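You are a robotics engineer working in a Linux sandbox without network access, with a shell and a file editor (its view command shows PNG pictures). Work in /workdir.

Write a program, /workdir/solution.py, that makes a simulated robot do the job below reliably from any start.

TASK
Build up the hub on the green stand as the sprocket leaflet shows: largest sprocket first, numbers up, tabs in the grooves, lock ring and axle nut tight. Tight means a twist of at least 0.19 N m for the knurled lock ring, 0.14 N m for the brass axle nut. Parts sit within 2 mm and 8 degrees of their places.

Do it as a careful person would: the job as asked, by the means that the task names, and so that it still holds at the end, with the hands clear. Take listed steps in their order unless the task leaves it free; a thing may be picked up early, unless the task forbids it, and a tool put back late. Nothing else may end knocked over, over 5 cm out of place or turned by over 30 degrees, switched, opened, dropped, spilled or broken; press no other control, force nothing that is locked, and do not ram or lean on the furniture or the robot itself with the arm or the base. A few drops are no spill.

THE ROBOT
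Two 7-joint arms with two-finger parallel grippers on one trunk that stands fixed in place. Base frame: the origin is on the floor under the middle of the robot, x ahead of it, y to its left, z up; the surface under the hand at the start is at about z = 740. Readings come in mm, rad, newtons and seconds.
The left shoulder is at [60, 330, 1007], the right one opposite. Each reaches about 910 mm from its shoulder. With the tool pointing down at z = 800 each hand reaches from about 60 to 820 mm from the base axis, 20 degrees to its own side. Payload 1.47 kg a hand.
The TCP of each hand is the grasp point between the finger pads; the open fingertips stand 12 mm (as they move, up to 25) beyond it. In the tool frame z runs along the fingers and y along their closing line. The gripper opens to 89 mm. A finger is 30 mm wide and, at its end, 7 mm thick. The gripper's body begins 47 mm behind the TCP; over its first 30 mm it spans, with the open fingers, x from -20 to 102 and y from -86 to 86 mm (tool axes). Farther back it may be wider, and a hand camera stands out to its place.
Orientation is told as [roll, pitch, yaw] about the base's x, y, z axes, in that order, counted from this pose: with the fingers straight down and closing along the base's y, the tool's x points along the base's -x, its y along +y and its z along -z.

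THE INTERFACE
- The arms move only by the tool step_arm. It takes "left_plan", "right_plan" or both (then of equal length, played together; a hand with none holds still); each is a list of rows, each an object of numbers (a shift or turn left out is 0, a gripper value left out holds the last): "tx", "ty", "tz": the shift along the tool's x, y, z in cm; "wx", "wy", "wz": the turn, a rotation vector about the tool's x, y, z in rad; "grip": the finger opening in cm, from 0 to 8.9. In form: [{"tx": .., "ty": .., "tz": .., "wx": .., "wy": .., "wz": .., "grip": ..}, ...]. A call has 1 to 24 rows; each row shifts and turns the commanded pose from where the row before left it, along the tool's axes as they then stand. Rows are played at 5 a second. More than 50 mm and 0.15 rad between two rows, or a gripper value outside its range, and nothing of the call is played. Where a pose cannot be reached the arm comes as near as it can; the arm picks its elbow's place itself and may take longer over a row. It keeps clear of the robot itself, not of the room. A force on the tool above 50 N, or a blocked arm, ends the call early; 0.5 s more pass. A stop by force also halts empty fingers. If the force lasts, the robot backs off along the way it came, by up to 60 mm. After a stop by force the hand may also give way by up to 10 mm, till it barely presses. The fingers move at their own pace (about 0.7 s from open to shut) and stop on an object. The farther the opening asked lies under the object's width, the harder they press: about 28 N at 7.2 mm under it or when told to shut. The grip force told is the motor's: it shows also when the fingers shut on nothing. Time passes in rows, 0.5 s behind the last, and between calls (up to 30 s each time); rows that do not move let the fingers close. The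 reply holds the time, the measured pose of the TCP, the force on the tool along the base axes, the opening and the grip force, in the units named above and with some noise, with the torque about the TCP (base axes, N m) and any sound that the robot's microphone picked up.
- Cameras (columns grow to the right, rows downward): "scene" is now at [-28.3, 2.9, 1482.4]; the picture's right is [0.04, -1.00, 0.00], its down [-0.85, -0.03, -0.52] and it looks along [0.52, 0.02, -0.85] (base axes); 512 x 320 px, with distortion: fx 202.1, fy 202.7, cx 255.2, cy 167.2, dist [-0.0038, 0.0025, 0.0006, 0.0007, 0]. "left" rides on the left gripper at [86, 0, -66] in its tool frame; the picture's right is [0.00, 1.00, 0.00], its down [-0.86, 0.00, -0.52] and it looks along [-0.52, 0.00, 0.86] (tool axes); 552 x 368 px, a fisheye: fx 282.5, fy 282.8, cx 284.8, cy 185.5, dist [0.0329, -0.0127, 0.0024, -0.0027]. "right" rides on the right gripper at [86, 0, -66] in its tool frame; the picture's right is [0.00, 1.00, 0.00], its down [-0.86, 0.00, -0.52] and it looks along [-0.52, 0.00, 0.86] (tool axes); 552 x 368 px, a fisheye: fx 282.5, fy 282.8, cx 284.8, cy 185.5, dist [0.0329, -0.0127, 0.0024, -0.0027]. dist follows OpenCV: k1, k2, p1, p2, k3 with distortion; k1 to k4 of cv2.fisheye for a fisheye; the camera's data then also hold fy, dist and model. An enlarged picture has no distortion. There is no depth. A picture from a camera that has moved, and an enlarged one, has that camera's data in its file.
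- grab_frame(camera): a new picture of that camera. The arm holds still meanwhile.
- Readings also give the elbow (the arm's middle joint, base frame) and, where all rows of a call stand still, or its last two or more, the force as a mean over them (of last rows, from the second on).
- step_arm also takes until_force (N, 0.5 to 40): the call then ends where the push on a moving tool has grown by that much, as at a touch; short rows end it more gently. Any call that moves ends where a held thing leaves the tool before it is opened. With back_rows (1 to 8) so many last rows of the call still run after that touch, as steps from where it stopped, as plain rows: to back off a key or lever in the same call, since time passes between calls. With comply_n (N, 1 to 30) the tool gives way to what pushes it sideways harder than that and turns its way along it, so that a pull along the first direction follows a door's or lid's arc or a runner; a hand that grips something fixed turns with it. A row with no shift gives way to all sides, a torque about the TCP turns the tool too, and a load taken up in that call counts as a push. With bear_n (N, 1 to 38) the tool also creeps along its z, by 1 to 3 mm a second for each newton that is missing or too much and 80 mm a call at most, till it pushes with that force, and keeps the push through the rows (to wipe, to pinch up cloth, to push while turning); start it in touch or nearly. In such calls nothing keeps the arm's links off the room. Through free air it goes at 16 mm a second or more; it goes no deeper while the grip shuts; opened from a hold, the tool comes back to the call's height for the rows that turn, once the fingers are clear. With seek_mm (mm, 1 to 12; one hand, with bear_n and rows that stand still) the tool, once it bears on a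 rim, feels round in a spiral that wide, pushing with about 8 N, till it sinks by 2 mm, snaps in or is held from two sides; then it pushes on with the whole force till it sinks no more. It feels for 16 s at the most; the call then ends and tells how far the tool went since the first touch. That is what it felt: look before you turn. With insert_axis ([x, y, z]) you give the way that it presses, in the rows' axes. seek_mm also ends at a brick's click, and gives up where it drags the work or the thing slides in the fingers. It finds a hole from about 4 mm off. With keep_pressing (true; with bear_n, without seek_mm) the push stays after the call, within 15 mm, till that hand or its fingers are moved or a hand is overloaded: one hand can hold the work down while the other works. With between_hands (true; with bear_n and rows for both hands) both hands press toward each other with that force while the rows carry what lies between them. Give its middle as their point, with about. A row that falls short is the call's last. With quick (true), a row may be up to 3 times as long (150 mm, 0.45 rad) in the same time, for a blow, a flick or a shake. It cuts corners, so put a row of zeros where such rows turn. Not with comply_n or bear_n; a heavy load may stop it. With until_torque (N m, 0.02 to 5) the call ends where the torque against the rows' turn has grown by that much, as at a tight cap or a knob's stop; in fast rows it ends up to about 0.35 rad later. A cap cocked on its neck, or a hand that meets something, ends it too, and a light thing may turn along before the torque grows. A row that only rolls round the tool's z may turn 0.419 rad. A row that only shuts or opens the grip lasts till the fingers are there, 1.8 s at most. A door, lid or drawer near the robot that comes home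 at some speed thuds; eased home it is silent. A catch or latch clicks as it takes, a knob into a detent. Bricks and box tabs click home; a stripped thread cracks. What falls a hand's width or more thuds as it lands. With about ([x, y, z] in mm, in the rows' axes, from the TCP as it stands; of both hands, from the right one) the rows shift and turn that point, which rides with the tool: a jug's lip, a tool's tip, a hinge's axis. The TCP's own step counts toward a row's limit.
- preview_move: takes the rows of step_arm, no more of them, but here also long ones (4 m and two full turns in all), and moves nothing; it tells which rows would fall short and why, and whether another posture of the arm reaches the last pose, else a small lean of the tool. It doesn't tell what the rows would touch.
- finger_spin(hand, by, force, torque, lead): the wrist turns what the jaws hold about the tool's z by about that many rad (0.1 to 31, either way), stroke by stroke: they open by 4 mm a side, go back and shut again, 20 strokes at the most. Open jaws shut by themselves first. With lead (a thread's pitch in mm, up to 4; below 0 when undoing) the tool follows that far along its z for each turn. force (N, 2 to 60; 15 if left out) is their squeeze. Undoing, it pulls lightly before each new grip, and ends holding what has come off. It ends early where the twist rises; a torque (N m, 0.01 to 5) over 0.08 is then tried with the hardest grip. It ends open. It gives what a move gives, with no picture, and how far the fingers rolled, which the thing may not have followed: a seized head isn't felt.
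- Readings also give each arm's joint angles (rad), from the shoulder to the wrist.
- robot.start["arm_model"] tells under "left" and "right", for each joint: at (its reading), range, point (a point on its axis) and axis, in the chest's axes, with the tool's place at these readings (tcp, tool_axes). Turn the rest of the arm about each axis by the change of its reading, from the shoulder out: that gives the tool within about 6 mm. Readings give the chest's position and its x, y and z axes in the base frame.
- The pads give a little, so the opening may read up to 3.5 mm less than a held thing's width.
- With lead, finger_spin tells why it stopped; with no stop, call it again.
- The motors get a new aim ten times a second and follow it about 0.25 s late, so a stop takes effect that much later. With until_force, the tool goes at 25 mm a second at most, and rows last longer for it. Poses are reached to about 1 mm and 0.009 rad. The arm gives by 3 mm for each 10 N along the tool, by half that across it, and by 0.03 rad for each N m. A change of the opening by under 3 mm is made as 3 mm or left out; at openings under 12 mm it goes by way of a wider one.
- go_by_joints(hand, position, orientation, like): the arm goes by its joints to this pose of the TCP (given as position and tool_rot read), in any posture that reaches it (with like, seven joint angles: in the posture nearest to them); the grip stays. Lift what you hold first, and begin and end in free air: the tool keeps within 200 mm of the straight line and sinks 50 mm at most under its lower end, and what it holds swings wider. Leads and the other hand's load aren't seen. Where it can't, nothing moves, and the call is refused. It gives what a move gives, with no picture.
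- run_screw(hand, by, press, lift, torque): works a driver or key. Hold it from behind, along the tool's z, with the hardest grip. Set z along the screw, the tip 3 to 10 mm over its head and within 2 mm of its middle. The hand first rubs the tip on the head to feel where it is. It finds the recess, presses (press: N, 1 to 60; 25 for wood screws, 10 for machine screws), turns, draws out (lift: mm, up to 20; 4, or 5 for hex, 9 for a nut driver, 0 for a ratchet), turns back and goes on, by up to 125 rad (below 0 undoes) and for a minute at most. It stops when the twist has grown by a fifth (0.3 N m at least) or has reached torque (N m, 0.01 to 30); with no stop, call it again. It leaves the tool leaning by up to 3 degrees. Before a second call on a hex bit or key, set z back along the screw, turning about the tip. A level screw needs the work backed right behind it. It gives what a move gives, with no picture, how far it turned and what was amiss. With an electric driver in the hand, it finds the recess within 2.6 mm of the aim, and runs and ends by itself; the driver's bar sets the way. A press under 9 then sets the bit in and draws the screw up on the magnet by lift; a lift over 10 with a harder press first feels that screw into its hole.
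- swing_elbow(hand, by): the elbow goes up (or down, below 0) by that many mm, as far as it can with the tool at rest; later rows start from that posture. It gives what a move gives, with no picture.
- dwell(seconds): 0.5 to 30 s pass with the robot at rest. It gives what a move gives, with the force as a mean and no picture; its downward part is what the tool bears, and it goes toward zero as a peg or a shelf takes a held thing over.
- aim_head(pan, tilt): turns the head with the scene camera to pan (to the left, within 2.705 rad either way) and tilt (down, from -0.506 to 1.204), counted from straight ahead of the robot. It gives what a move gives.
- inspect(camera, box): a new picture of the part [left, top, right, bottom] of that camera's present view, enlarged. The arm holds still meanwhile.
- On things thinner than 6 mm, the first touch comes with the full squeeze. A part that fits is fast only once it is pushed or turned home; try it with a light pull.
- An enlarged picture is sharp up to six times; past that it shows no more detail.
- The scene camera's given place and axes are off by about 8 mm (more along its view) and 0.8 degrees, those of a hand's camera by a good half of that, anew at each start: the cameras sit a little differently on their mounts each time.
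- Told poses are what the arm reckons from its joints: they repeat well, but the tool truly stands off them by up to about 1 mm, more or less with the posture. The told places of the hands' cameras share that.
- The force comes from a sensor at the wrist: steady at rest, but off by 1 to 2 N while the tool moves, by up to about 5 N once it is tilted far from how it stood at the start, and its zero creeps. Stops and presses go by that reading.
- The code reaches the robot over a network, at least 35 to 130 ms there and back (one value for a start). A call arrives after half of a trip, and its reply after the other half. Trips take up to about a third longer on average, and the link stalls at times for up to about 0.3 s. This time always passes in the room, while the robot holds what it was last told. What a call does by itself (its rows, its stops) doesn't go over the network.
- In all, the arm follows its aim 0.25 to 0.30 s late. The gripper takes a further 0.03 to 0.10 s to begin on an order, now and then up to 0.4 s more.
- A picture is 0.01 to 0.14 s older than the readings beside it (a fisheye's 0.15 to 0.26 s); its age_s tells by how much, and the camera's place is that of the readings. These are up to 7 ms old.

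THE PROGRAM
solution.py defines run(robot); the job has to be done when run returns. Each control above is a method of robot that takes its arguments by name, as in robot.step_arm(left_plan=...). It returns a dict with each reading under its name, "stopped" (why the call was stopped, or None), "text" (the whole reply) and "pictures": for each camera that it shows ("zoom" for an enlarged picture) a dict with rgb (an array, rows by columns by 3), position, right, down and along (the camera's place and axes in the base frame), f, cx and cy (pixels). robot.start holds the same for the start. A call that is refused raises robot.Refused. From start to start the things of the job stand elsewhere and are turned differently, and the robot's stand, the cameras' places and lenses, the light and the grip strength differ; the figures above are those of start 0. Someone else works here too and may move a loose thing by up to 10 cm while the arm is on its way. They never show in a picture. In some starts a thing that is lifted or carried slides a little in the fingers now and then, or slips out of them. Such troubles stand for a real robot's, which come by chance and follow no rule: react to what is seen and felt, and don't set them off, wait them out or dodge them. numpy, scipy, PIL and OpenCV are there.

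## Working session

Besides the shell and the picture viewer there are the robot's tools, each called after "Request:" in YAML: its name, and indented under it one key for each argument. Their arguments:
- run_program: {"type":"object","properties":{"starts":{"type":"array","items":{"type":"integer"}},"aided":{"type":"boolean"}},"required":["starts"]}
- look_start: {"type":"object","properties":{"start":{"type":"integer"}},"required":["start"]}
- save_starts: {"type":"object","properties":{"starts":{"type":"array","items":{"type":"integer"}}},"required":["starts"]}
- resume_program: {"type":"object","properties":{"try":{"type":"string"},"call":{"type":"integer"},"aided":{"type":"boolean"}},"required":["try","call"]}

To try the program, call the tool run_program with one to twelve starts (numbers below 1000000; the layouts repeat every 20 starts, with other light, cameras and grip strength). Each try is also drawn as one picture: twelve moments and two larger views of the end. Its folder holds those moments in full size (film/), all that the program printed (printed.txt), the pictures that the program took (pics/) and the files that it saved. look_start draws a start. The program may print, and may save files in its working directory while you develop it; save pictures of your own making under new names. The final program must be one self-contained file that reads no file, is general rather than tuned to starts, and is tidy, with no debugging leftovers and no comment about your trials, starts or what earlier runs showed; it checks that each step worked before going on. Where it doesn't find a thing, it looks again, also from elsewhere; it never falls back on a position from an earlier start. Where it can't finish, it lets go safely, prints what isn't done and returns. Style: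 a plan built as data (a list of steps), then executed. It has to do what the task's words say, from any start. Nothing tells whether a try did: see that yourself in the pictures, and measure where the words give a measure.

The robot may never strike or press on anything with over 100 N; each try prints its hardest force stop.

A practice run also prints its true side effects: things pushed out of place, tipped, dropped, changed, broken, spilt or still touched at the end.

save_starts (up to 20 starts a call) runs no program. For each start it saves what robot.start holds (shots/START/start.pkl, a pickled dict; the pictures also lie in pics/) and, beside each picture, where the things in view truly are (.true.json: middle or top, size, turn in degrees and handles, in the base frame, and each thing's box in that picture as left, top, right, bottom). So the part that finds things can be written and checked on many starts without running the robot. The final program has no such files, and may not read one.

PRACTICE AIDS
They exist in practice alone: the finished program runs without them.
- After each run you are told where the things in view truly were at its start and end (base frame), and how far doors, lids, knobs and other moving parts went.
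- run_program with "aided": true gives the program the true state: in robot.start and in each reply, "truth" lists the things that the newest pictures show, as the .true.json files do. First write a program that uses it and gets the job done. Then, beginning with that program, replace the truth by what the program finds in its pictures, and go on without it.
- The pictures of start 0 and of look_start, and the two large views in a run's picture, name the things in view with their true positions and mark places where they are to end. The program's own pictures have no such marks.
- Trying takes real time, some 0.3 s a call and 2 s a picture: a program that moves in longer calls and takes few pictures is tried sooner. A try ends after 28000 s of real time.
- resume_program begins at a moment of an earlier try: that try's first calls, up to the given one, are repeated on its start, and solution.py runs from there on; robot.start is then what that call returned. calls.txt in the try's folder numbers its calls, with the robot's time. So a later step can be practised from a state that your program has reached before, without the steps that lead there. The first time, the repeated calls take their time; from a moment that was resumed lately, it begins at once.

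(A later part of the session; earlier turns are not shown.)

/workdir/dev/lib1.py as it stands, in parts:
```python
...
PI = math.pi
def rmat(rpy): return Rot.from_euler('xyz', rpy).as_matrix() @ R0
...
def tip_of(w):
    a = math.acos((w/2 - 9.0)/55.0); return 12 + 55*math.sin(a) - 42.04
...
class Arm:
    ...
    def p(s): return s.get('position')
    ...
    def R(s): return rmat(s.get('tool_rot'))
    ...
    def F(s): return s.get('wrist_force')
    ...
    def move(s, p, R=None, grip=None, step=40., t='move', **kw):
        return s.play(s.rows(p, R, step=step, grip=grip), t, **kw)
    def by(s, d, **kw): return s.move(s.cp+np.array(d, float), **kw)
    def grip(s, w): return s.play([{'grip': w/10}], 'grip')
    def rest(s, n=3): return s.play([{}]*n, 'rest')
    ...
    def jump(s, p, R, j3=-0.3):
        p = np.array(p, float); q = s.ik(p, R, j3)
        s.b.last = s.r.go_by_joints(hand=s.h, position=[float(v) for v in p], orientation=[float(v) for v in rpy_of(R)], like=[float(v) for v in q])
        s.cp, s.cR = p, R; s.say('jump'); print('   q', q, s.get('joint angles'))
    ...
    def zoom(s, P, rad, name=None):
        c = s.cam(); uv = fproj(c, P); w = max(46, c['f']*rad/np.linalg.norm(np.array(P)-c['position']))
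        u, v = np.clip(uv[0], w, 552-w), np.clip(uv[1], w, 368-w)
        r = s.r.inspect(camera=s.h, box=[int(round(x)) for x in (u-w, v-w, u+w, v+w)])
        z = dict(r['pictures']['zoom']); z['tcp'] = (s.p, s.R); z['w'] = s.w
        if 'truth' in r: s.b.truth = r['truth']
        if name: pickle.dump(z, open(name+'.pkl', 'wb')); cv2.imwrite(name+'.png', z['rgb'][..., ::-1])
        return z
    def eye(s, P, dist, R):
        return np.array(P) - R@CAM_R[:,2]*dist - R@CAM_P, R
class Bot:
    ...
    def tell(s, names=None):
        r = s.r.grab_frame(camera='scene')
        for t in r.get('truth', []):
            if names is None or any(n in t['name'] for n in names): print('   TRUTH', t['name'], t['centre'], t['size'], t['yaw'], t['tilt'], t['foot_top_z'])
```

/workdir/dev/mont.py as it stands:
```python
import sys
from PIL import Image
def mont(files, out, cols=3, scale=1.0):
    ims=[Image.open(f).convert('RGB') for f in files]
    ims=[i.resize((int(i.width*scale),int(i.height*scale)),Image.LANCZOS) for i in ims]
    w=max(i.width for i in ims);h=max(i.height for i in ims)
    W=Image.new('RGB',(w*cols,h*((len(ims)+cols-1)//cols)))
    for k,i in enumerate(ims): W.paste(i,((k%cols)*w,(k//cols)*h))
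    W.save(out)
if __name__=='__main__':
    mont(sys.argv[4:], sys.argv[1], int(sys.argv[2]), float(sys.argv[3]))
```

View /workdir/pics/m.png

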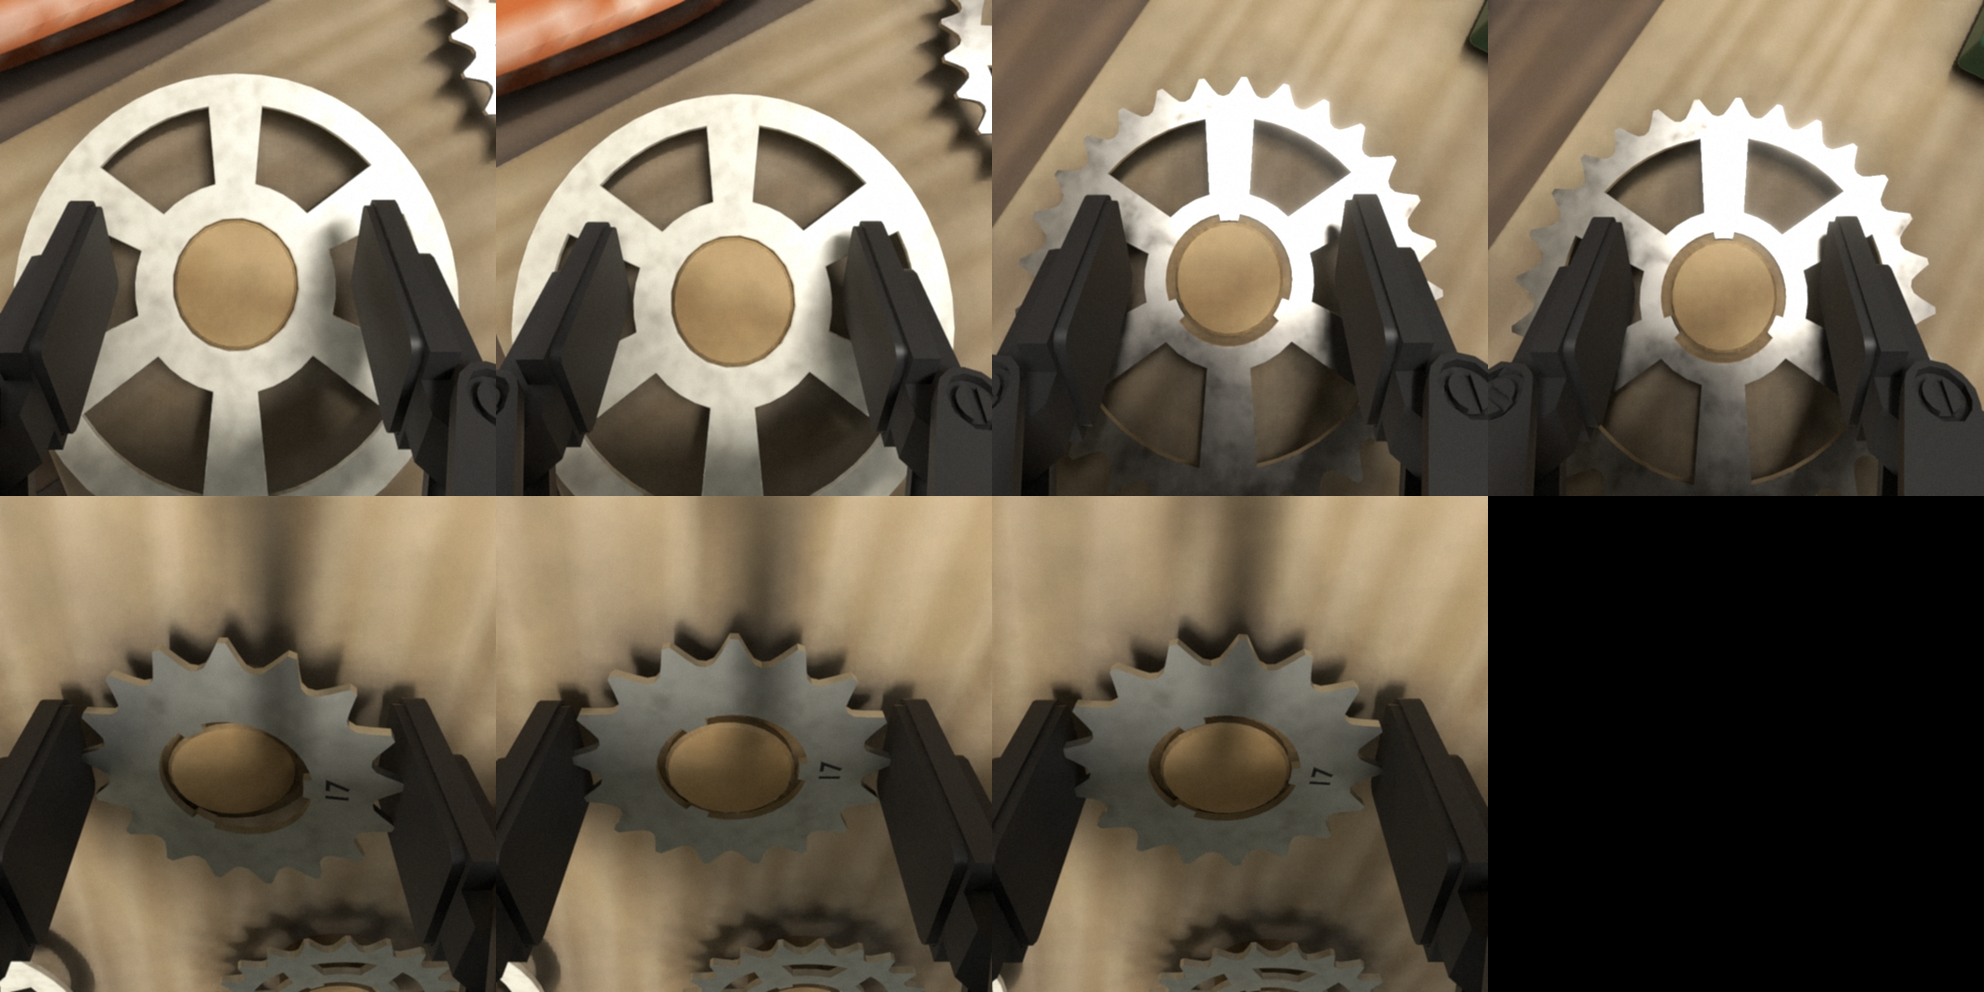

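```bash
cd /workdir; cat runs/008_start0/printed.txt | sed -n 24,46p | cut -c1-190
```

```text
move left t=27.9 cmd[514.71 271.9  828.01] p[514.8 271.7 827.6] rot[-0.001  0.788  2.615] F[0.6 0.2 0.8] T[ 0.03  0.14 -0.05] w=62.1 gf=0.0  
move left t=29.3 cmd[514.71 271.9  792.01] p[514.5 272.4 791.6] rot[0.    0.785 2.616] F[0.2 0.4 0.6] T[ 0.    0.08 -0.04] w=62.1 gf=0.0  
touch left t=31.9 cmd[514.71 271.9  781.01] p[514.1 271.8 780.4] rot[0.    0.785 2.616] F[0.1 0.5 0.3] T[-0.03  0.05 -0.05] w=62.1 gf=0.1  
 corner z 755.3908121478024
rest left t=33.1 cmd[514.71 271.9  781.01] p[514.  271.7 780.5] rot[0.    0.785 2.616] F[0.  0.5 0.5] T[-0.02  0.06 -0.05] w=62.1 gf=0.1  
move left t=34.1 cmd[514.71 271.9  841.01] p[513.6 271.5 839.9] rot[0.    0.787 2.617] F[0.  0.4 0.5] T[-0.02  0.05 -0.04] w=62.1 gf=0.1  
move left t=36.3 cmd[519.55 124.24 829.11] p[519.8 125.3 829.3] rot[0.005 0.79  2.098] F[-0.1  0.2  0.7] T[ 0.04  0.03 -0.01] w=54.1 gf=0.0  
move left t=38.4 cmd[519.55 124.24 793.11] p[518.5 123.8 792.2] rot[0.003 0.79  2.098] F[0.3 0.1 0.3] T[ 0.03  0.06 -0.04] w=54.1 gf=0.2  
touch left t=41.0 cmd[519.55 124.24 782.11] p[519.2 124.4 781.4] rot[0.003 0.79  2.098] F[ 0.  -0.1  0.5] T[0.06 0.04 0.  ] w=54.1 gf=0.0  
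 corner z 755.2857363390198
rest left t=42.3 cmd[519.55 124.24 782.11] p[519.1 124.4 781.4] rot[0.003 0.79  2.098] F[0.1 0.  0.5] T[ 0.06  0.05 -0.01] w=54.1 gf=0.1  
move left t=43.3 cmd[519.55 124.24 842.11] p[518.9 124.6 841. ] rot[0.003 0.789 2.098] F[0.1 0.1 0.2] T[ 0.01  0.03 -0.02] w=54.1 gf=0.1  
move left t=45.3 cmd[395. 139. 800.] p[394.2 139.1 799. ] rot[0.    0.002 1.569] F[ 0.1 -0.2  0.3] T[0.03 0.01 0.  ] w=88.0 gf=0.1  
move left t=46.6 cmd[395.   139.   774.59] p[394.5 139.1 773.1] rot[0.    0.003 1.569] F[-0.3  0.2  0.1] T[-0.02 -0.05  0.  ] w=88.0 gf=0.1  
grip left t=47.8 cmd[395.   139.   774.59] p[395.  138.7 773.9] rot[-0.002  0.003  1.569] F[-0.2  0.2  1.2] T[-0.01 -0.03  0.  ] w=72.8 gf=17.1  
rest left t=48.9 cmd[395.   139.   774.59] p[395.  138.7 773.9] rot[-0.002  0.003  1.569] F[-0.3  0.2  1.3] T[-0.03 -0.02  0.  ] w=72.8 gf=17.4  
grip left t=49.7 cmd[395.   139.   774.59] p[395.1 138.7 773.9] rot[-0.002  0.003  1.569] F[0.  0.1 0.5] T[-0.01 -0.03  0.  ] w=72.8 gf=27.4  
rest left t=50.9 cmd[395.   139.   774.59] p[395.1 138.7 773.9] rot[-0.002  0.003  1.569] F[0.1 0.2 0.5] T[-0.02 -0.01  0.  ] w=72.8 gf=27.6  
grip left t=51.9 cmd[395.   139.   774.59] p[394.6 138.6 773.9] rot[-0.002  0.003  1.569] F[-0.3  0.   0.1] T[ 0.   -0.05  0.  ] w=87.7 gf=0.0  
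move left t=52.7 cmd[395.   139.   774.59] p[394.6 138.6 773.9] rot[-0.002  0.004  1.66 ] F[ 0.  -0.1  0.2] T[0.02 0.01 0.  ] w=87.7 gf=0.1  
grip left t=53.6 cmd[395.   139.   774.59] p[394.6 138.7 774. ] rot[0.    0.004 1.658] F[-0.1 -0.1  0.3] T[0. 0. 0.] w=73.6 gf=18.2  
rest left t=54.8 cmd[395.   139.   774.59] p[394.5 138.7 774. ] rot[0.    0.004 1.658] F[ 0.2 -0.2  0.3] T[0.01 0.01 0.  ] w=73.6 gf=18.1  
grip left t=56.1 cmd[395.   139.   774.59] p[394.5 138.7 774. ] rot[0.    0.004 1.658] F[-0.1 -0.2  0.3] T[0.03 0.01 0.  ] w=73.6 gf=27.8  
```

```bash
cd /workdir; python3 -c "
import json
print({(t['tilt'],t['yaw']) for i in range(20) for t in json.load(open(f'shots/{i}/pics/000_scene.true.json'))['things']})"
cat > dev/e7.py <<'EOF'
def run(robot):
    b = Bot(robot); L, R = b.L, b.Rt
    R.jump([350, -400, 1020], rmat((0,0,-PI/2)))
    L.jump([440, -41, 980], rmat((0,0,PI/2)))
    L.grip(0); L.move([440,-41,925+tip_of(0)])
    L.by([0,0,-20], step=1.2, until_force=2, t='touch'); print(' axle top z', L.p[2]-tip_of(0))
    L.by([0,0,10]); L.grip(60)
    H=np.array([438.,-41])
    for yaw in (90,180,90,180,270):
        Rm=rmat((0,0,np.radians(yaw)))
        L.move([*H,865+tip_of(35)],Rm,step=10); L.rest(); F0=L.F
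        L.grip(38); L.grip(33); L.rest(); F=L.F-F0
        y=Rm[:2,1]; c=L.p[:2]@y
        print('  pinch', yaw, L.p, F, 'along', c, 'force', F[:2]@y)
        H = H + y*(c-H@y)
        print('  H',H)
        L.grip(60)
    L.by([0,0,60])
    L.zoom([*H,880],40,'hub45')
    for yaw in (270,180,90):
        L.move(*L.eye([*H,880],200,rmat((0,0.543,np.radians(yaw))))); L.zoom([*H,880],35,f'hubtop{yaw}')
    C=np.array([518,270,763]); w=62
    Rm = rmat((0,PI/4,PI*5/6)); corner = Rm@np.array([-15,0,tip_of(56)])
    L.move(C-corner+[0,0,200], Rm, grip=w)
    L.move(C-corner+[0,0,4], step=30)
    L.by([0,0,-10.5], step=1.1, until_force=2, t='touch')
    L.grip(55); L.rest(); L.zoom(C,60,'g1'); L.grip(0); L.rest(); L.zoom(C,60,'g2')
    L.by([0,0,10],step=2); L.zoom(C+[0,0,10],60,'g3'); b.tell(['guard'])
    L.by([0,0,170],step=20); L.zoom(C+[0,0,180],60,'g4'); b.tell(['guard'])
    L.move([*(H-corner[:2]),L.cp[2]],step=20); L.rest(); L.zoom([*H,943],60,'g5');L.zoom([*H,890],30,'g6'); b.tell(['guard'])
EOF
cat dev/lib1.py dev/e7.py > solution.py
```

```text
{(0, -90.0)}
```

Request:
run_program:
  starts: [0]
  aided: true

```text
start 0: the program ran to its end; ended at 87 s after 65 calls; force stops 0; side effects: cs guard is still touched; picture: runs/009_start0/film.png
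truly, at the start (base frame, mm): spoke guard middle [518.0, 270.0, 762.0], turned -90.0 degrees; twenty-eight-tooth sprocket middle [522.0, 120.0, 762.0], turned -90.0 degrees; spacer ring middle [302.0, 181.0, 760.0], turned -90.0 degrees; twenty-four-tooth sprocket middle [525.0, -340.0, 762.0], turned -90.0 degrees; spacer ring middle [308.0, 111.0, 760.0], turned -90.0 degrees; twenty-one-tooth sprocket middle [360.0, 265.0, 762.0], turned -90.0 degrees; spacer ring middle [308.0, 41.0, 760.0], turned -90.0 degrees; nineteen-tooth sprocket middle [535.0, -210.0, 762.0], turned -90.0 degrees; spacer ring middle [308.0, -123.0, 760.0], turned -90.0 degrees; seventeen-tooth sprocket middle [395.0, 139.0, 762.0], turned -90.0 degrees; spacer ring middle [315.0, -191.0, 760.0], turned -90.0 degrees; fifteen-tooth sprocket middle [435.0, -191.0, 762.0], turned -90.0 degrees; spacer ring middle [318.0, -259.0, 760.0], turned -90.0 degrees; thirteen-tooth sprocket middle [312.0, -41.0, 762.0], turned -90.0 degrees; spacer ring middle [330.0, -327.0, 760.0], turned -90.0 degrees; twelve-tooth sprocket middle [418.0, -286.0, 762.0], turned -90.0 degrees
truly, at the end (base frame, mm): spoke guard middle [436.0, -40.0, 943.0], turned -90.0 degrees; twenty-eight-tooth sprocket middle [522.0, 120.0, 762.0], turned -90.0 degrees; spacer ring middle [302.0, 181.0, 760.0], turned -90.0 degrees; twenty-four-tooth sprocket middle [525.0, -340.0, 762.0], turned -90.0 degrees; spacer ring middle [308.0, 111.0, 760.0], turned -90.0 degrees; twenty-one-tooth sprocket middle [360.0, 265.0, 762.0], turned -90.0 degrees; spacer ring middle [308.0, 41.0, 760.0], turned -90.0 degrees; nineteen-tooth sprocket middle [535.0, -210.0, 762.0], turned -90.0 degrees; spacer ring middle [308.0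, -123.0, 760.0], turned -90.0 degrees; seventeen-tooth sprocket middle [395.0, 139.0, 762.0], turned -90.0 degrees; spacer ring middle [315.0, -191.0, 760.0], turned -90.0 degrees; fifteen-tooth sprocket middle [435.0, -191.0, 762.0], turned -90.0 degrees; spacer ring middle [318.0, -259.0, 760.0], turned -90.0 degrees; thirteen-tooth sprocket middle [312.0, -41.0, 762.0], turned -90.0 degrees; spacer ring middle [330.0, -327.0, 760.0], turned -90.0 degrees; twelve-tooth sprocket middle [418.0, -286.0, 762.0], turned -90.0 degrees
t=55.3 cmd[435.4 -39.6 889.3] p[435.4 -39.4 889.6] rot[ 0.001 -0.004 -1.569] F[-0.5  0.   0.4] T[-0.01 -0.07  0.  ] w=60.0 gf=0.0  
move left t=56.3 cmd[435.4 -39.6 949.3] p[435.  -39.2 949.1] rot[ 0.001 -0.004 -1.569] F[-0.3 -0.1  0.3] T[ 0.02 -0.05 -0.01] w=60.0 gf=0.0  
move left t=57.9 cmd[435.4  -79.06 979.06] p[435.2 -78.9 979. ] rot[ 0.001  0.538 -1.573] F[-0.2  0.  -0.3] T[ 0.01 -0.02 -0.01] w=60.0 gf=0.1  
move left t=61.0 cmd[395.94 -39.6  979.06] p[394.6 -39.7 978.7] rot[0.002 0.545 3.142] F[0.  0.4 0.4] T[-0.05  0.03 -0.04] w=60.0 gf=0.0  
move left t=64.1 cmd[435.4   -0.14 979.06] p[433.9  -1.2 978.3] rot[0.002 0.548 1.569] F[-0.1 -0.4  0.2] T[0.07 0.   0.  ] w=60.0 gf=0.0  
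move left t=66.4 cmd[513.97 272.32 988.86] p[513.8 272.6 986.8] rot[0.009 0.782 2.623] F[0.1 0.6 0.7] T[-0.02  0.08 -0.06] w=63.2 gf=0.0  
move left t=68.3 cmd[513.97 272.32 792.86] p[514.1 272.  791. ] rot[0.008 0.787 2.625] F[-0.1  0.7  0.6] T[-0.03  0.05 -0.05] w=63.2 gf=0.0  
touch left t=70.9 cmd[513.97 272.32 782.36] p[513.5 271.9 780.8] rot[0.01  0.785 2.627] F[0.2 0.3 0.6] T[ 0.01  0.09 -0.04] w=63.2 gf=0.1  
grip left t=71.9 cmd[513.97 272.32 782.36] p[513.5 272.1 780.9] rot[0.009 0.785 2.627] F[0.3 0.7 0.8] T[ 0.01  0.07 -0.04] w=56.0 gf=2.3  
rest left t=73.0 cmd[513.97 272.32 782.36] p[513.5 272.1 780.9] rot[0.009 0.785 2.627] F[0.4 0.8 0.9] T[ 0.02  0.07 -0.04] w=56.0 gf=2.1  
grip left t=74.1 cmd[513.97 272.32 782.36] p[513.4 272.1 781. ] rot[0.007 0.784 2.627] F[-0.2  2.9  1.1] T[ 0.03  0.1  -0.04] w=56.0 gf=25.8  
rest left t=75.2 cmd[513.97 272.32 782.36] p[513.4 272.1 781. ] rot[0.007 0.784 2.627] F[-0.1  2.8  1.3] T[ 0.05  0.12 -0.03] w=56.0 gf=25.2  
move left t=76.9 cmd[513.97 272.32 792.36] p[512.9 271.3 790.8] rot[0.009 0.785 2.627] F[0.2 0.3 0.5] T[ 0.02  0.1  -0.05] w=56.0 gf=25.3  
   TRUTH spoke guard [517.0, 269.0, 772.0] [124.0, 124.0, 2.0] -90.0 0 [771.0, 773.0]
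move left t=80.1 cmd[513.97 272.32 962.36] p[513.5 271.3 961.6] rot[0.009 0.785 2.627] F[0.4 0.3 0.5] T[ 0.    0.12 -0.06] w=56.0 gf=25.4  
   TRUTH spoke guard [518.0, 269.0, 942.0] [124.0, 124.0, 2.0] -90.0 0 [941.0, 943.0]
move left t=85.0 cmd[431.37 -37.28 962.36] p[432.  -37.5 963.1] rot[0.01  0.785 2.627] F[0.1 0.4 0.3] T[-0.01  0.07 -0.04] w=56.0 gf=25.3  
rest left t=86.3 cmd[431.37 -37.28 962.36] p[432.  -37.6 962.9] rot[0.009 0.785 2.627] F[0.3 0.3 0.5] T[ 0.01  0.1  -0.04] w=56.0 gf=25.6  
   TRUTH spoke guard [436.0, -40.0, 943.0] [124.0, 124.0, 2.0] -90.0 0 [942.0, 944.0]
```

```bash
cd /workdir; cat runs/009_start0/printed.txt | head -52 | cut -c1-150; cd runs/009_start0;  python3 ../../dev/mont.py ../../pics/m.png 4 0.9 hub45.png hubtop*.png g?.png
```

```text
jump right t=2.2 cmd[ 350. -400. 1020.] p[ 349.7 -399.8 1019.6] rot[ 0.     0.    -1.572] F[0.5 0.2 0. ] T[-0.03  0.08  0.01] w=88.8 gf=0.0  
   q [ 0.153 -0.659 -0.3    2.438 -0.187  1.345 -1.616] [ 0.155 -0.661 -0.302  2.44  -0.187  1.344 -1.613]
jump left t=4.8 cmd[440. -41. 980.] p[440.2 -41.8 979.5] rot[-0.002 -0.003  1.571] F[-0.2  0.3  0.4] T[-0.04 -0.03  0.  ] w=88.8 gf=0.1  
   q [ 1.046  0.205 -0.3    1.76   0.065  1.186 -0.843] [ 1.059  0.209 -0.312  1.758  0.065  1.189 -0.841]
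grip left t=6.4 cmd[440. -41. 980.] p[440.2 -40.9 979.7] rot[-0.002 -0.003  1.571] F[-0.1  0.   0.2] T[-0.01 -0.01  0.  ] w=0.0 gf=23.2  
move left t=7.2 cmd[440.   -41.   949.22] p[440.  -40.8 949.1] rot[-0.002 -0.003  1.571] F[-0.3  0.2 -0.2] T[-0.02 -0.02  0.  ] w=0.0 gf=22.7  
touch left t=10.4 cmd[440.   -41.   929.22] p[440.1 -40.9 935.6] rot[-0.002 -0.003  1.571] F[0.1 0.  0.5] T[-0.03 -0.01  0.  ] w=0.0 gf=23.0 stopped i
 axle top z 911.3813601349979
move left t=11.2 cmd[440.1 -40.9 945.6] p[439.8 -41.3 945.6] rot[-0.002 -0.003  1.571] F[-0.3  0.   0.2] T[ 0.   -0.04  0.  ] w=0.0 gf=22.7  
grip left t=12.5 cmd[440.1 -40.9 945.6] p[439.8 -40.5 945.7] rot[-0.002 -0.003  1.571] F[-0.2  0.   0.2] T[ 0.   -0.03  0.  ] w=60.0 gf=0.1  
move left t=14.3 cmd[438.  -41.  889.3] p[437.2 -40.6 888.9] rot[-0.002  0.004  1.571] F[-0.3  0.2  0.2] T[-0.03 -0.04  0.  ] w=60.0 gf=0.1  
rest left t=15.4 cmd[438.  -41.  889.3] p[437.  -40.6 889.2] rot[-0.002  0.005  1.569] F[-0.2  0.   0. ] T[ 0.   -0.02  0.  ] w=60.0 gf=0.0  
grip left t=16.4 cmd[438.  -41.  889.3] p[437.  -40.6 889.2] rot[-0.002  0.004  1.571] F[-0.1  0.3  0.1] T[-0.05 -0.01  0.  ] w=38.1 gf=0.1  
grip left t=18.1 cmd[438.  -41.  889.3] p[435.2 -41.  888.8] rot[0.003 0.002 1.567] F[-4.3  1.1  1.4] T[ 0.   -0.08  0.06] w=33.9 gf=16.2  
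rest left t=19.2 cmd[438.  -41.  889.3] p[435.2 -41.  888.8] rot[0.003 0.    1.567] F[-4.2  1.   1.5] T[ 0.05 -0.05  0.04] w=33.9 gf=17.0  
  pinch 90 [435.2 -41.  888.8] [-4.   1.   1.5] along -435.2 force 4.0
  H [435.2 -41. ]
grip left t=20.8 cmd[438.  -41.  889.3] p[435.3 -41.  888.8] rot[0.003 0.002 1.567] F[-0.4  0.   0.1] T[ 0.01 -0.06  0.  ] w=60.0 gf=0.1  
move left t=23.8 cmd[435.2 -41.  889.3] p[435.6 -40.9 889.4] rot[ 0.004 -0.003 -3.141] F[-0.2  0.1  0.5] T[-0.01 -0.03 -0.01] w=60.0 gf=0.2  
rest left t=24.9 cmd[435.2 -41.  889.3] p[435.5 -41.1 889.4] rot[ 0.003 -0.003  3.138] F[-0.3  0.   0.3] T[ 0.   -0.05  0.  ] w=60.0 gf=0.0  
grip left t=25.9 cmd[435.2 -41.  889.3] p[435.5 -41.1 889.4] rot[ 0.003 -0.003  3.138] F[-0.2  0.   0.3] T[-0.01 -0.03  0.  ] w=38.1 gf=0.0  
grip left t=26.7 cmd[435.2 -41.  889.3] p[435.4 -40.1 889.3] rot[ 0.    -0.003  3.14 ] F[1.3 1.9 0.1] T[ 0.12 -0.04 -0.04] w=34.4 gf=19.9  
rest left t=27.9 cmd[435.2 -41.  889.3] p[435.4 -40.1 889.3] rot[ 0.    -0.002  3.14 ] F[1.  2.3 0.4] T[ 0.09 -0.04 -0.07] w=34.4 gf=16.6  
  pinch 180 [435.4 -40.1 889.3] [1.3 2.3 0.1] along 40.099999999999945 force -2.3
  H [435.2 -40.1]
grip left t=29.0 cmd[435.2 -41.  889.3] p[434.5 -41.1 889.3] rot[ 0.    -0.002  3.14 ] F[-0.3  0.1  0.3] T[-0.02 -0.04  0.  ] w=60.5 gf=0.0  
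move left t=32.1 cmd[435.2 -40.1 889.3] p[435.1 -39.9 889.5] rot[0.    0.004 1.571] F[ 0.  -0.1  0.3] T[ 0.01 -0.01 -0.01] w=60.5 gf=0.1  
rest left t=33.2 cmd[435.2 -40.1 889.3] p[435.4 -39.6 889.6] rot[0.    0.004 1.571] F[-0.2  0.1  0.2] T[-0.02 -0.03  0.  ] w=60.5 gf=0.0  
grip left t=34.4 cmd[435.2 -40.1 889.3] p[435.4 -39.6 889.6] rot[0.    0.004 1.571] F[-0.3  0.   0.2] T[ 0.   -0.05 -0.01] w=38.4 gf=0.1  
grip left t=35.2 cmd[435.2 -40.1 889.3] p[435.4 -39.6 889.6] rot[0.    0.004 1.571] F[-0.1  0.   0.3] T[ 0.   -0.02  0.  ] w=33.9 gf=19.7  
rest left t=36.4 cmd[435.2 -40.1 889.3] p[435.4 -39.6 889.6] rot[0.    0.004 1.571] F[-0.4  0.2  0.5] T[-0.03  0.05  0.  ] w=33.9 gf=16.5  
  pinch 90 [435.4 -39.6 889.6] [-0.2  0.1  0.3] along -435.4 force 0.20000000000000004
  H [435.4 -40.1]
grip left t=37.3 cmd[435.2 -40.1 889.3] p[435.4 -39.6 889.6] rot[0.    0.004 1.571] F[-0.2  0.   0.2] T[-0.01 -0.03  0.  ] w=60.0 gf=0.0  
move left t=40.3 cmd[435.4 -40.1 889.3] p[435.3 -39.4 889.6] rot[ 0.005 -0.007  3.142] F[-0.1  0.1  0.1] T[-0.01 -0.02 -0.01] w=60.0 gf=0.1  
rest left t=41.4 cmd[435.4 -40.1 889.3] p[435.2 -39.4 889.5] rot[ 0.005 -0.007  3.138] F[-0.1  0.1  0.1] T[-0.01 -0.02  0.  ] w=60.0 gf=0.0  
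grip left t=42.4 cmd[435.4 -40.1 889.3] p[435.3 -39.4 889.5] rot[ 0.005 -0.007  3.138] F[-0.3  0.   0.1] T[ 0.   -0.04  0.  ] w=38.1 gf=0.1  
grip left t=44.1 cmd[435.4 -40.1 889.3] p[435.3 -39.6 889.5] rot[ 0.007 -0.006  3.139] F[-0.2 -0.2  0. ] T[ 0.01 -0.06  0.01] w=34.4 gf=16.5  
rest left t=45.2 cmd[435.4 -40.1 889.3] p[435.3 -39.6 889.5] rot[ 0.007 -0.006  3.139] F[-0.8  0.4  1. ] T[0.12 0.01 0.06] w=34.4 gf=17.1  
  pinch 180 [435.3 -39.6 889.5] [-0.7  0.3  0.9] along 39.599999999999945 force -0.29999999999999993
  H [435.4 -39.6]
grip left t=46.2 cmd[435.4 -40.1 889.3] p[435.3 -39.6 889.5] rot[ 0.007 -0.006  3.139] F[-0.1 -0.1  0.1] T[ 0.02 -0.01  0.  ] w=60.5 gf=0.0  
move left t=49.2 cmd[435.4 -39.6 889.3] p[435.4 -39.4 889.7] rot[ 0.    -0.004 -1.566] F[-0.1  0.   0.1] T[ 0.   -0.01  0.  ] w=60.5 gf=0.0  
rest left t=50.3 cmd[435.4 -39.6 889.3] p[435.2 -39.4 889.6] rot[ 0.    -0.004 -1.569] F[-0.3 -0.1  0.2] T[ 0.02 -0.05  0.  ] w=60.5 gf=0.0  
grip left t=51.3 cmd[435.4 -39.6 889.3] p[435.2 -39.5 889.6] rot[ 0.    -0.004 -1.569] F[-0.3 -0.1  0.2] T[ 0.02 -0.05  0.  ] w=38.4 gf=0.1  
grip left t=53.2 cmd[435.4 -39.6 889.3] p[435.4 -39.4 889.6] rot[ 0.001 -0.004 -1.569] F[-0.4  0.2  0.4] T[-0.02 -0.06 -0.11] w=33.9 gf=16.9  
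rest left t=54.3 cmd[435.4 -39.6 889.3] p[435.4 -39.4 889.6] rot[ 0.001 -0.004 -1.569] F[-0.5  0.2  0.5] T[-0.02 -0.02 -0.11] w=33.9 gf=17.0  
  pinch 270 [435.4 -39.4 889.6] [-0.2  0.3  0.3] along 435.4 force -0.20000000000000007
  H [435.4 -39.6]
grip left t=55.3 cmd[435.4 -39.6 889.3] p[435.4 -39.4 889.6] rot[ 0.001 -0.004 -1.569] F[-0.5  0.   0.4] T[-0.01 -0.07  0.  ] w=60.0 gf=0.0  
move left t=56.3 cmd[435.4 -39.6 949.3] p[435.  -39.2 949.1] rot[ 0.001 -0.004 -1.569] F[-0.3 -0.1  0.3] T[ 0.02 -0.05 -0.01] w=60.0 gf=0.0  
move left t=57.9 cmd[435.4  -79.06 979.06] p[435.2 -78.9 979. ] rot[ 0.001  0.538 -1.573] F[-0.2  0.  -0.3] T[ 0.01 -0.02 -0.01] w=60.0 gf=0.1  
```

View /workdir/pics/m.png

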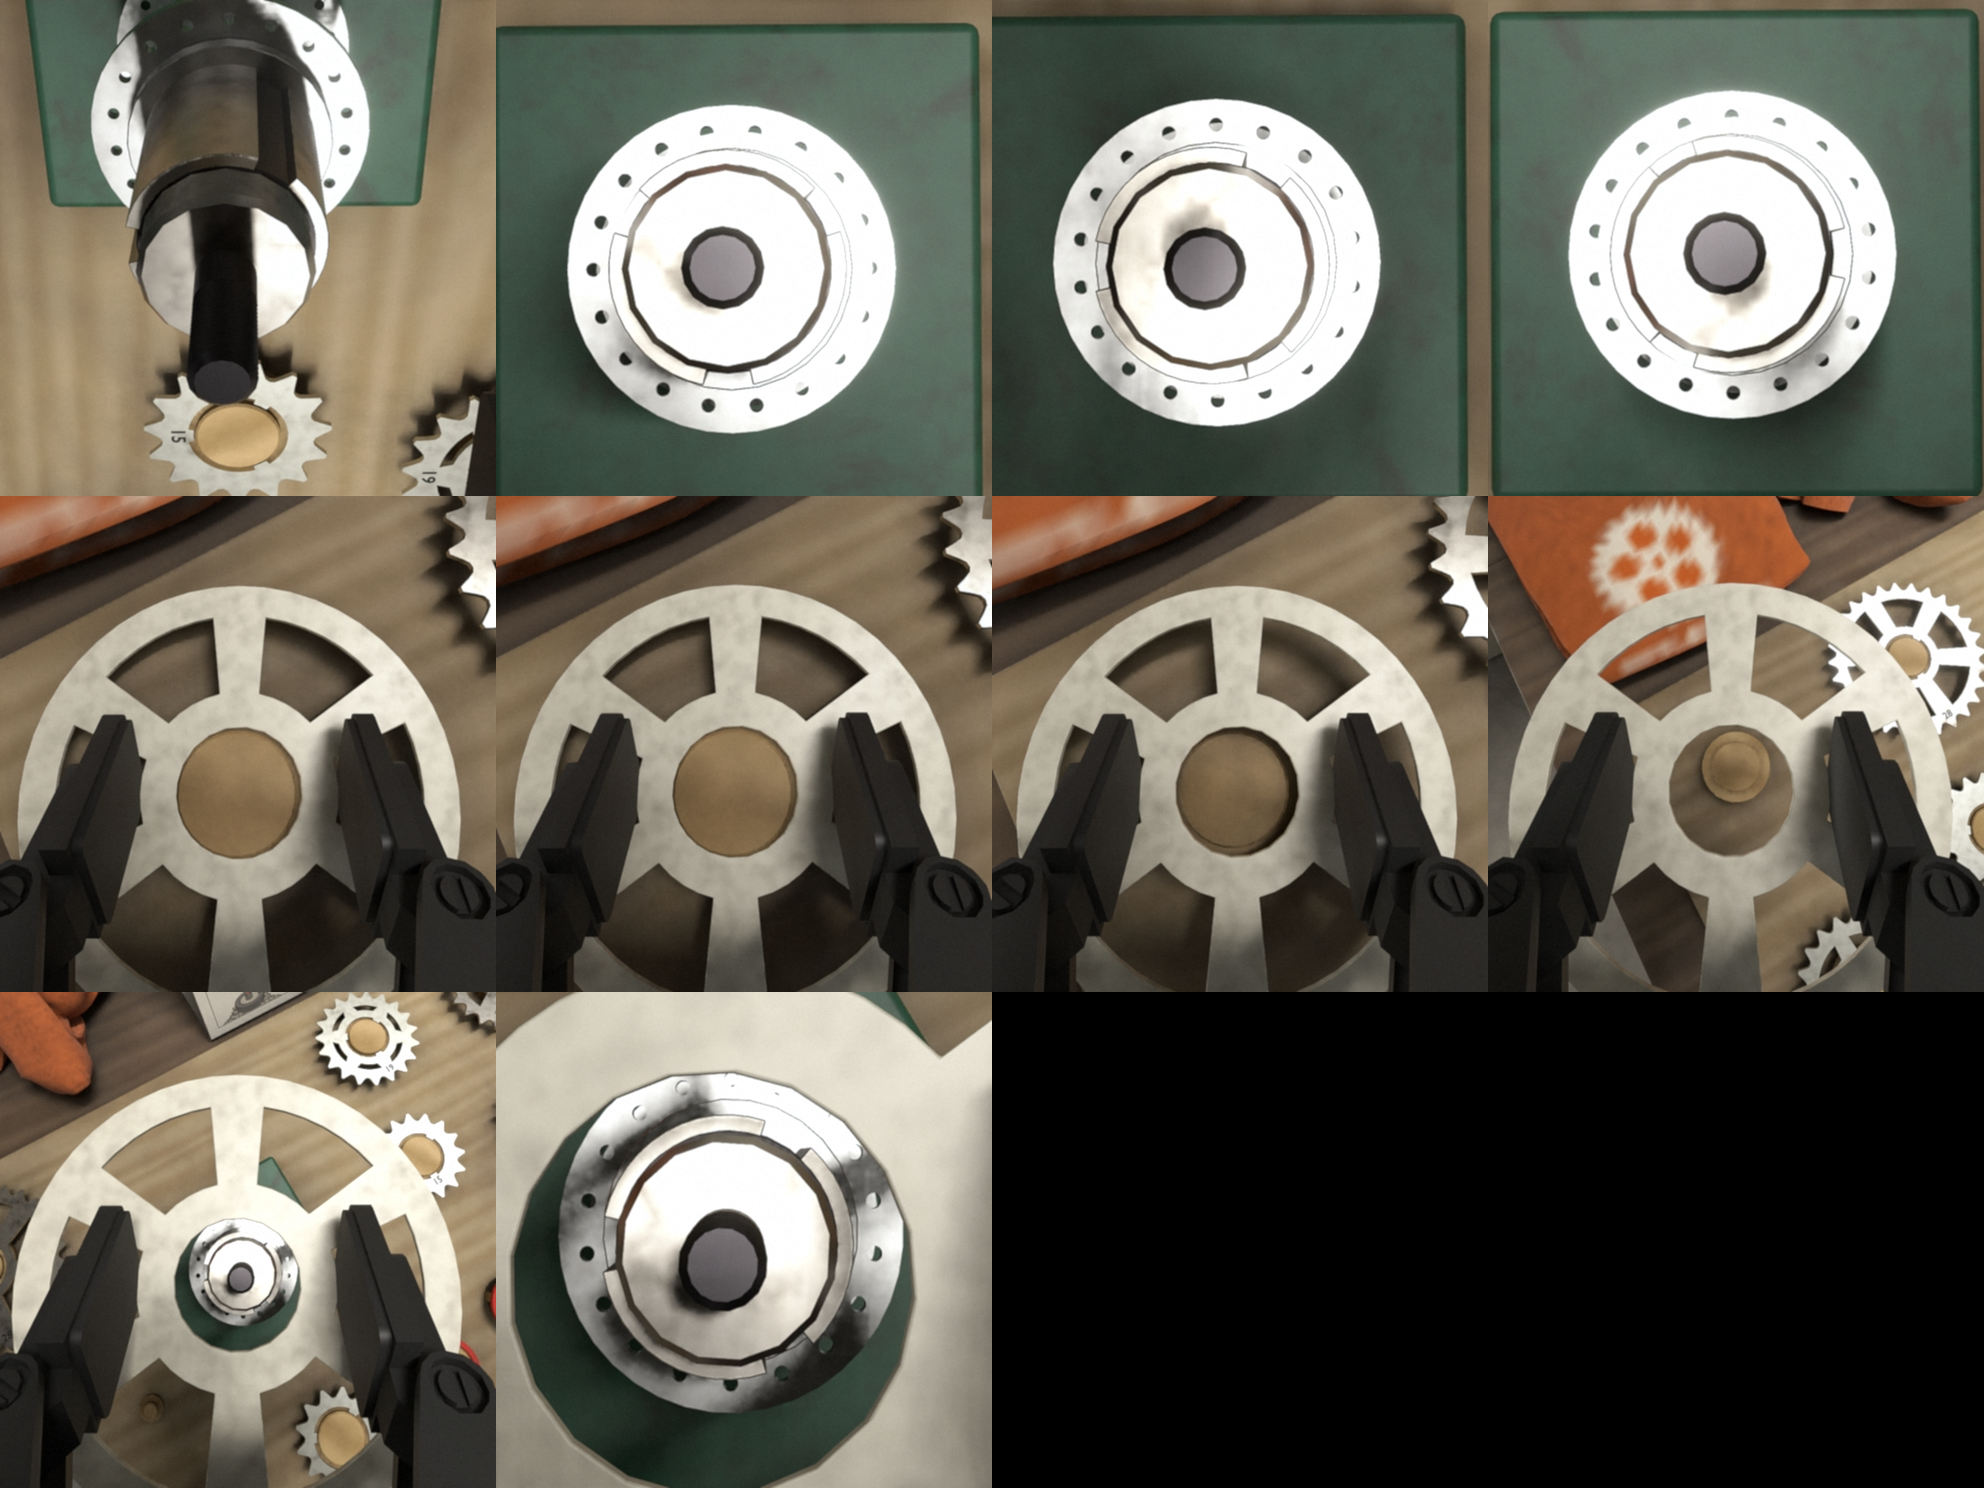

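```bash
cd /workdir; cat > dev/e8.py <<'EOF'
def run(robot):
    b = Bot(robot); L, R = b.L, b.Rt
    for A,sg in ((L,1),(R,-1)):
        A.jump([420, 200*sg, 950], rmat((0,0,PI/2*sg)))
    r=robot.inspect(camera='scene', box=[150,100,400,256]); pickle.dump(r['pictures']['zoom'],open('scene.pkl','wb'))
    import json
    g=[t for t in r['truth'] if 'guard' in t['name']][0]['centre']; H=np.array([g[0]-83,g[1]-310,0])
    pickle.dump(H,open('H.pkl','wb'))
    for A,sg in ((L,1),(R,-1)):
        A.move(H+[-40,sg*100,830])
        for w in (89,60,30,0):
            A.grip(w); A.rest(1); A.zoom(A.p+A.R@[0,0,tip_of(w)-8], 30+w*0.55, f'{A.h}_f{w}')
        A.by([0,0,150]); A.grip(89)
        for yaw in (90,180,270):
            A.move(*A.eye(H+[0,0,880],170,rmat((0,0.543,sg*np.radians(yaw))))); A.rest(2); A.zoom(H+[0,0,880],35,f'{A.h}_top{yaw}')
        for yaw in (270,180,90):
            A.move(H+[0,0,950],rmat((0,0,sg*np.radians(yaw)))); A.rest(2); A.zoom(H+[0,0,880],40,f'{A.h}_obl{yaw}')
        A.move([420, 250*sg, 1000])
EOF
cat dev/lib1.py dev/e8.py > solution.py
```

```text
(no output)
```

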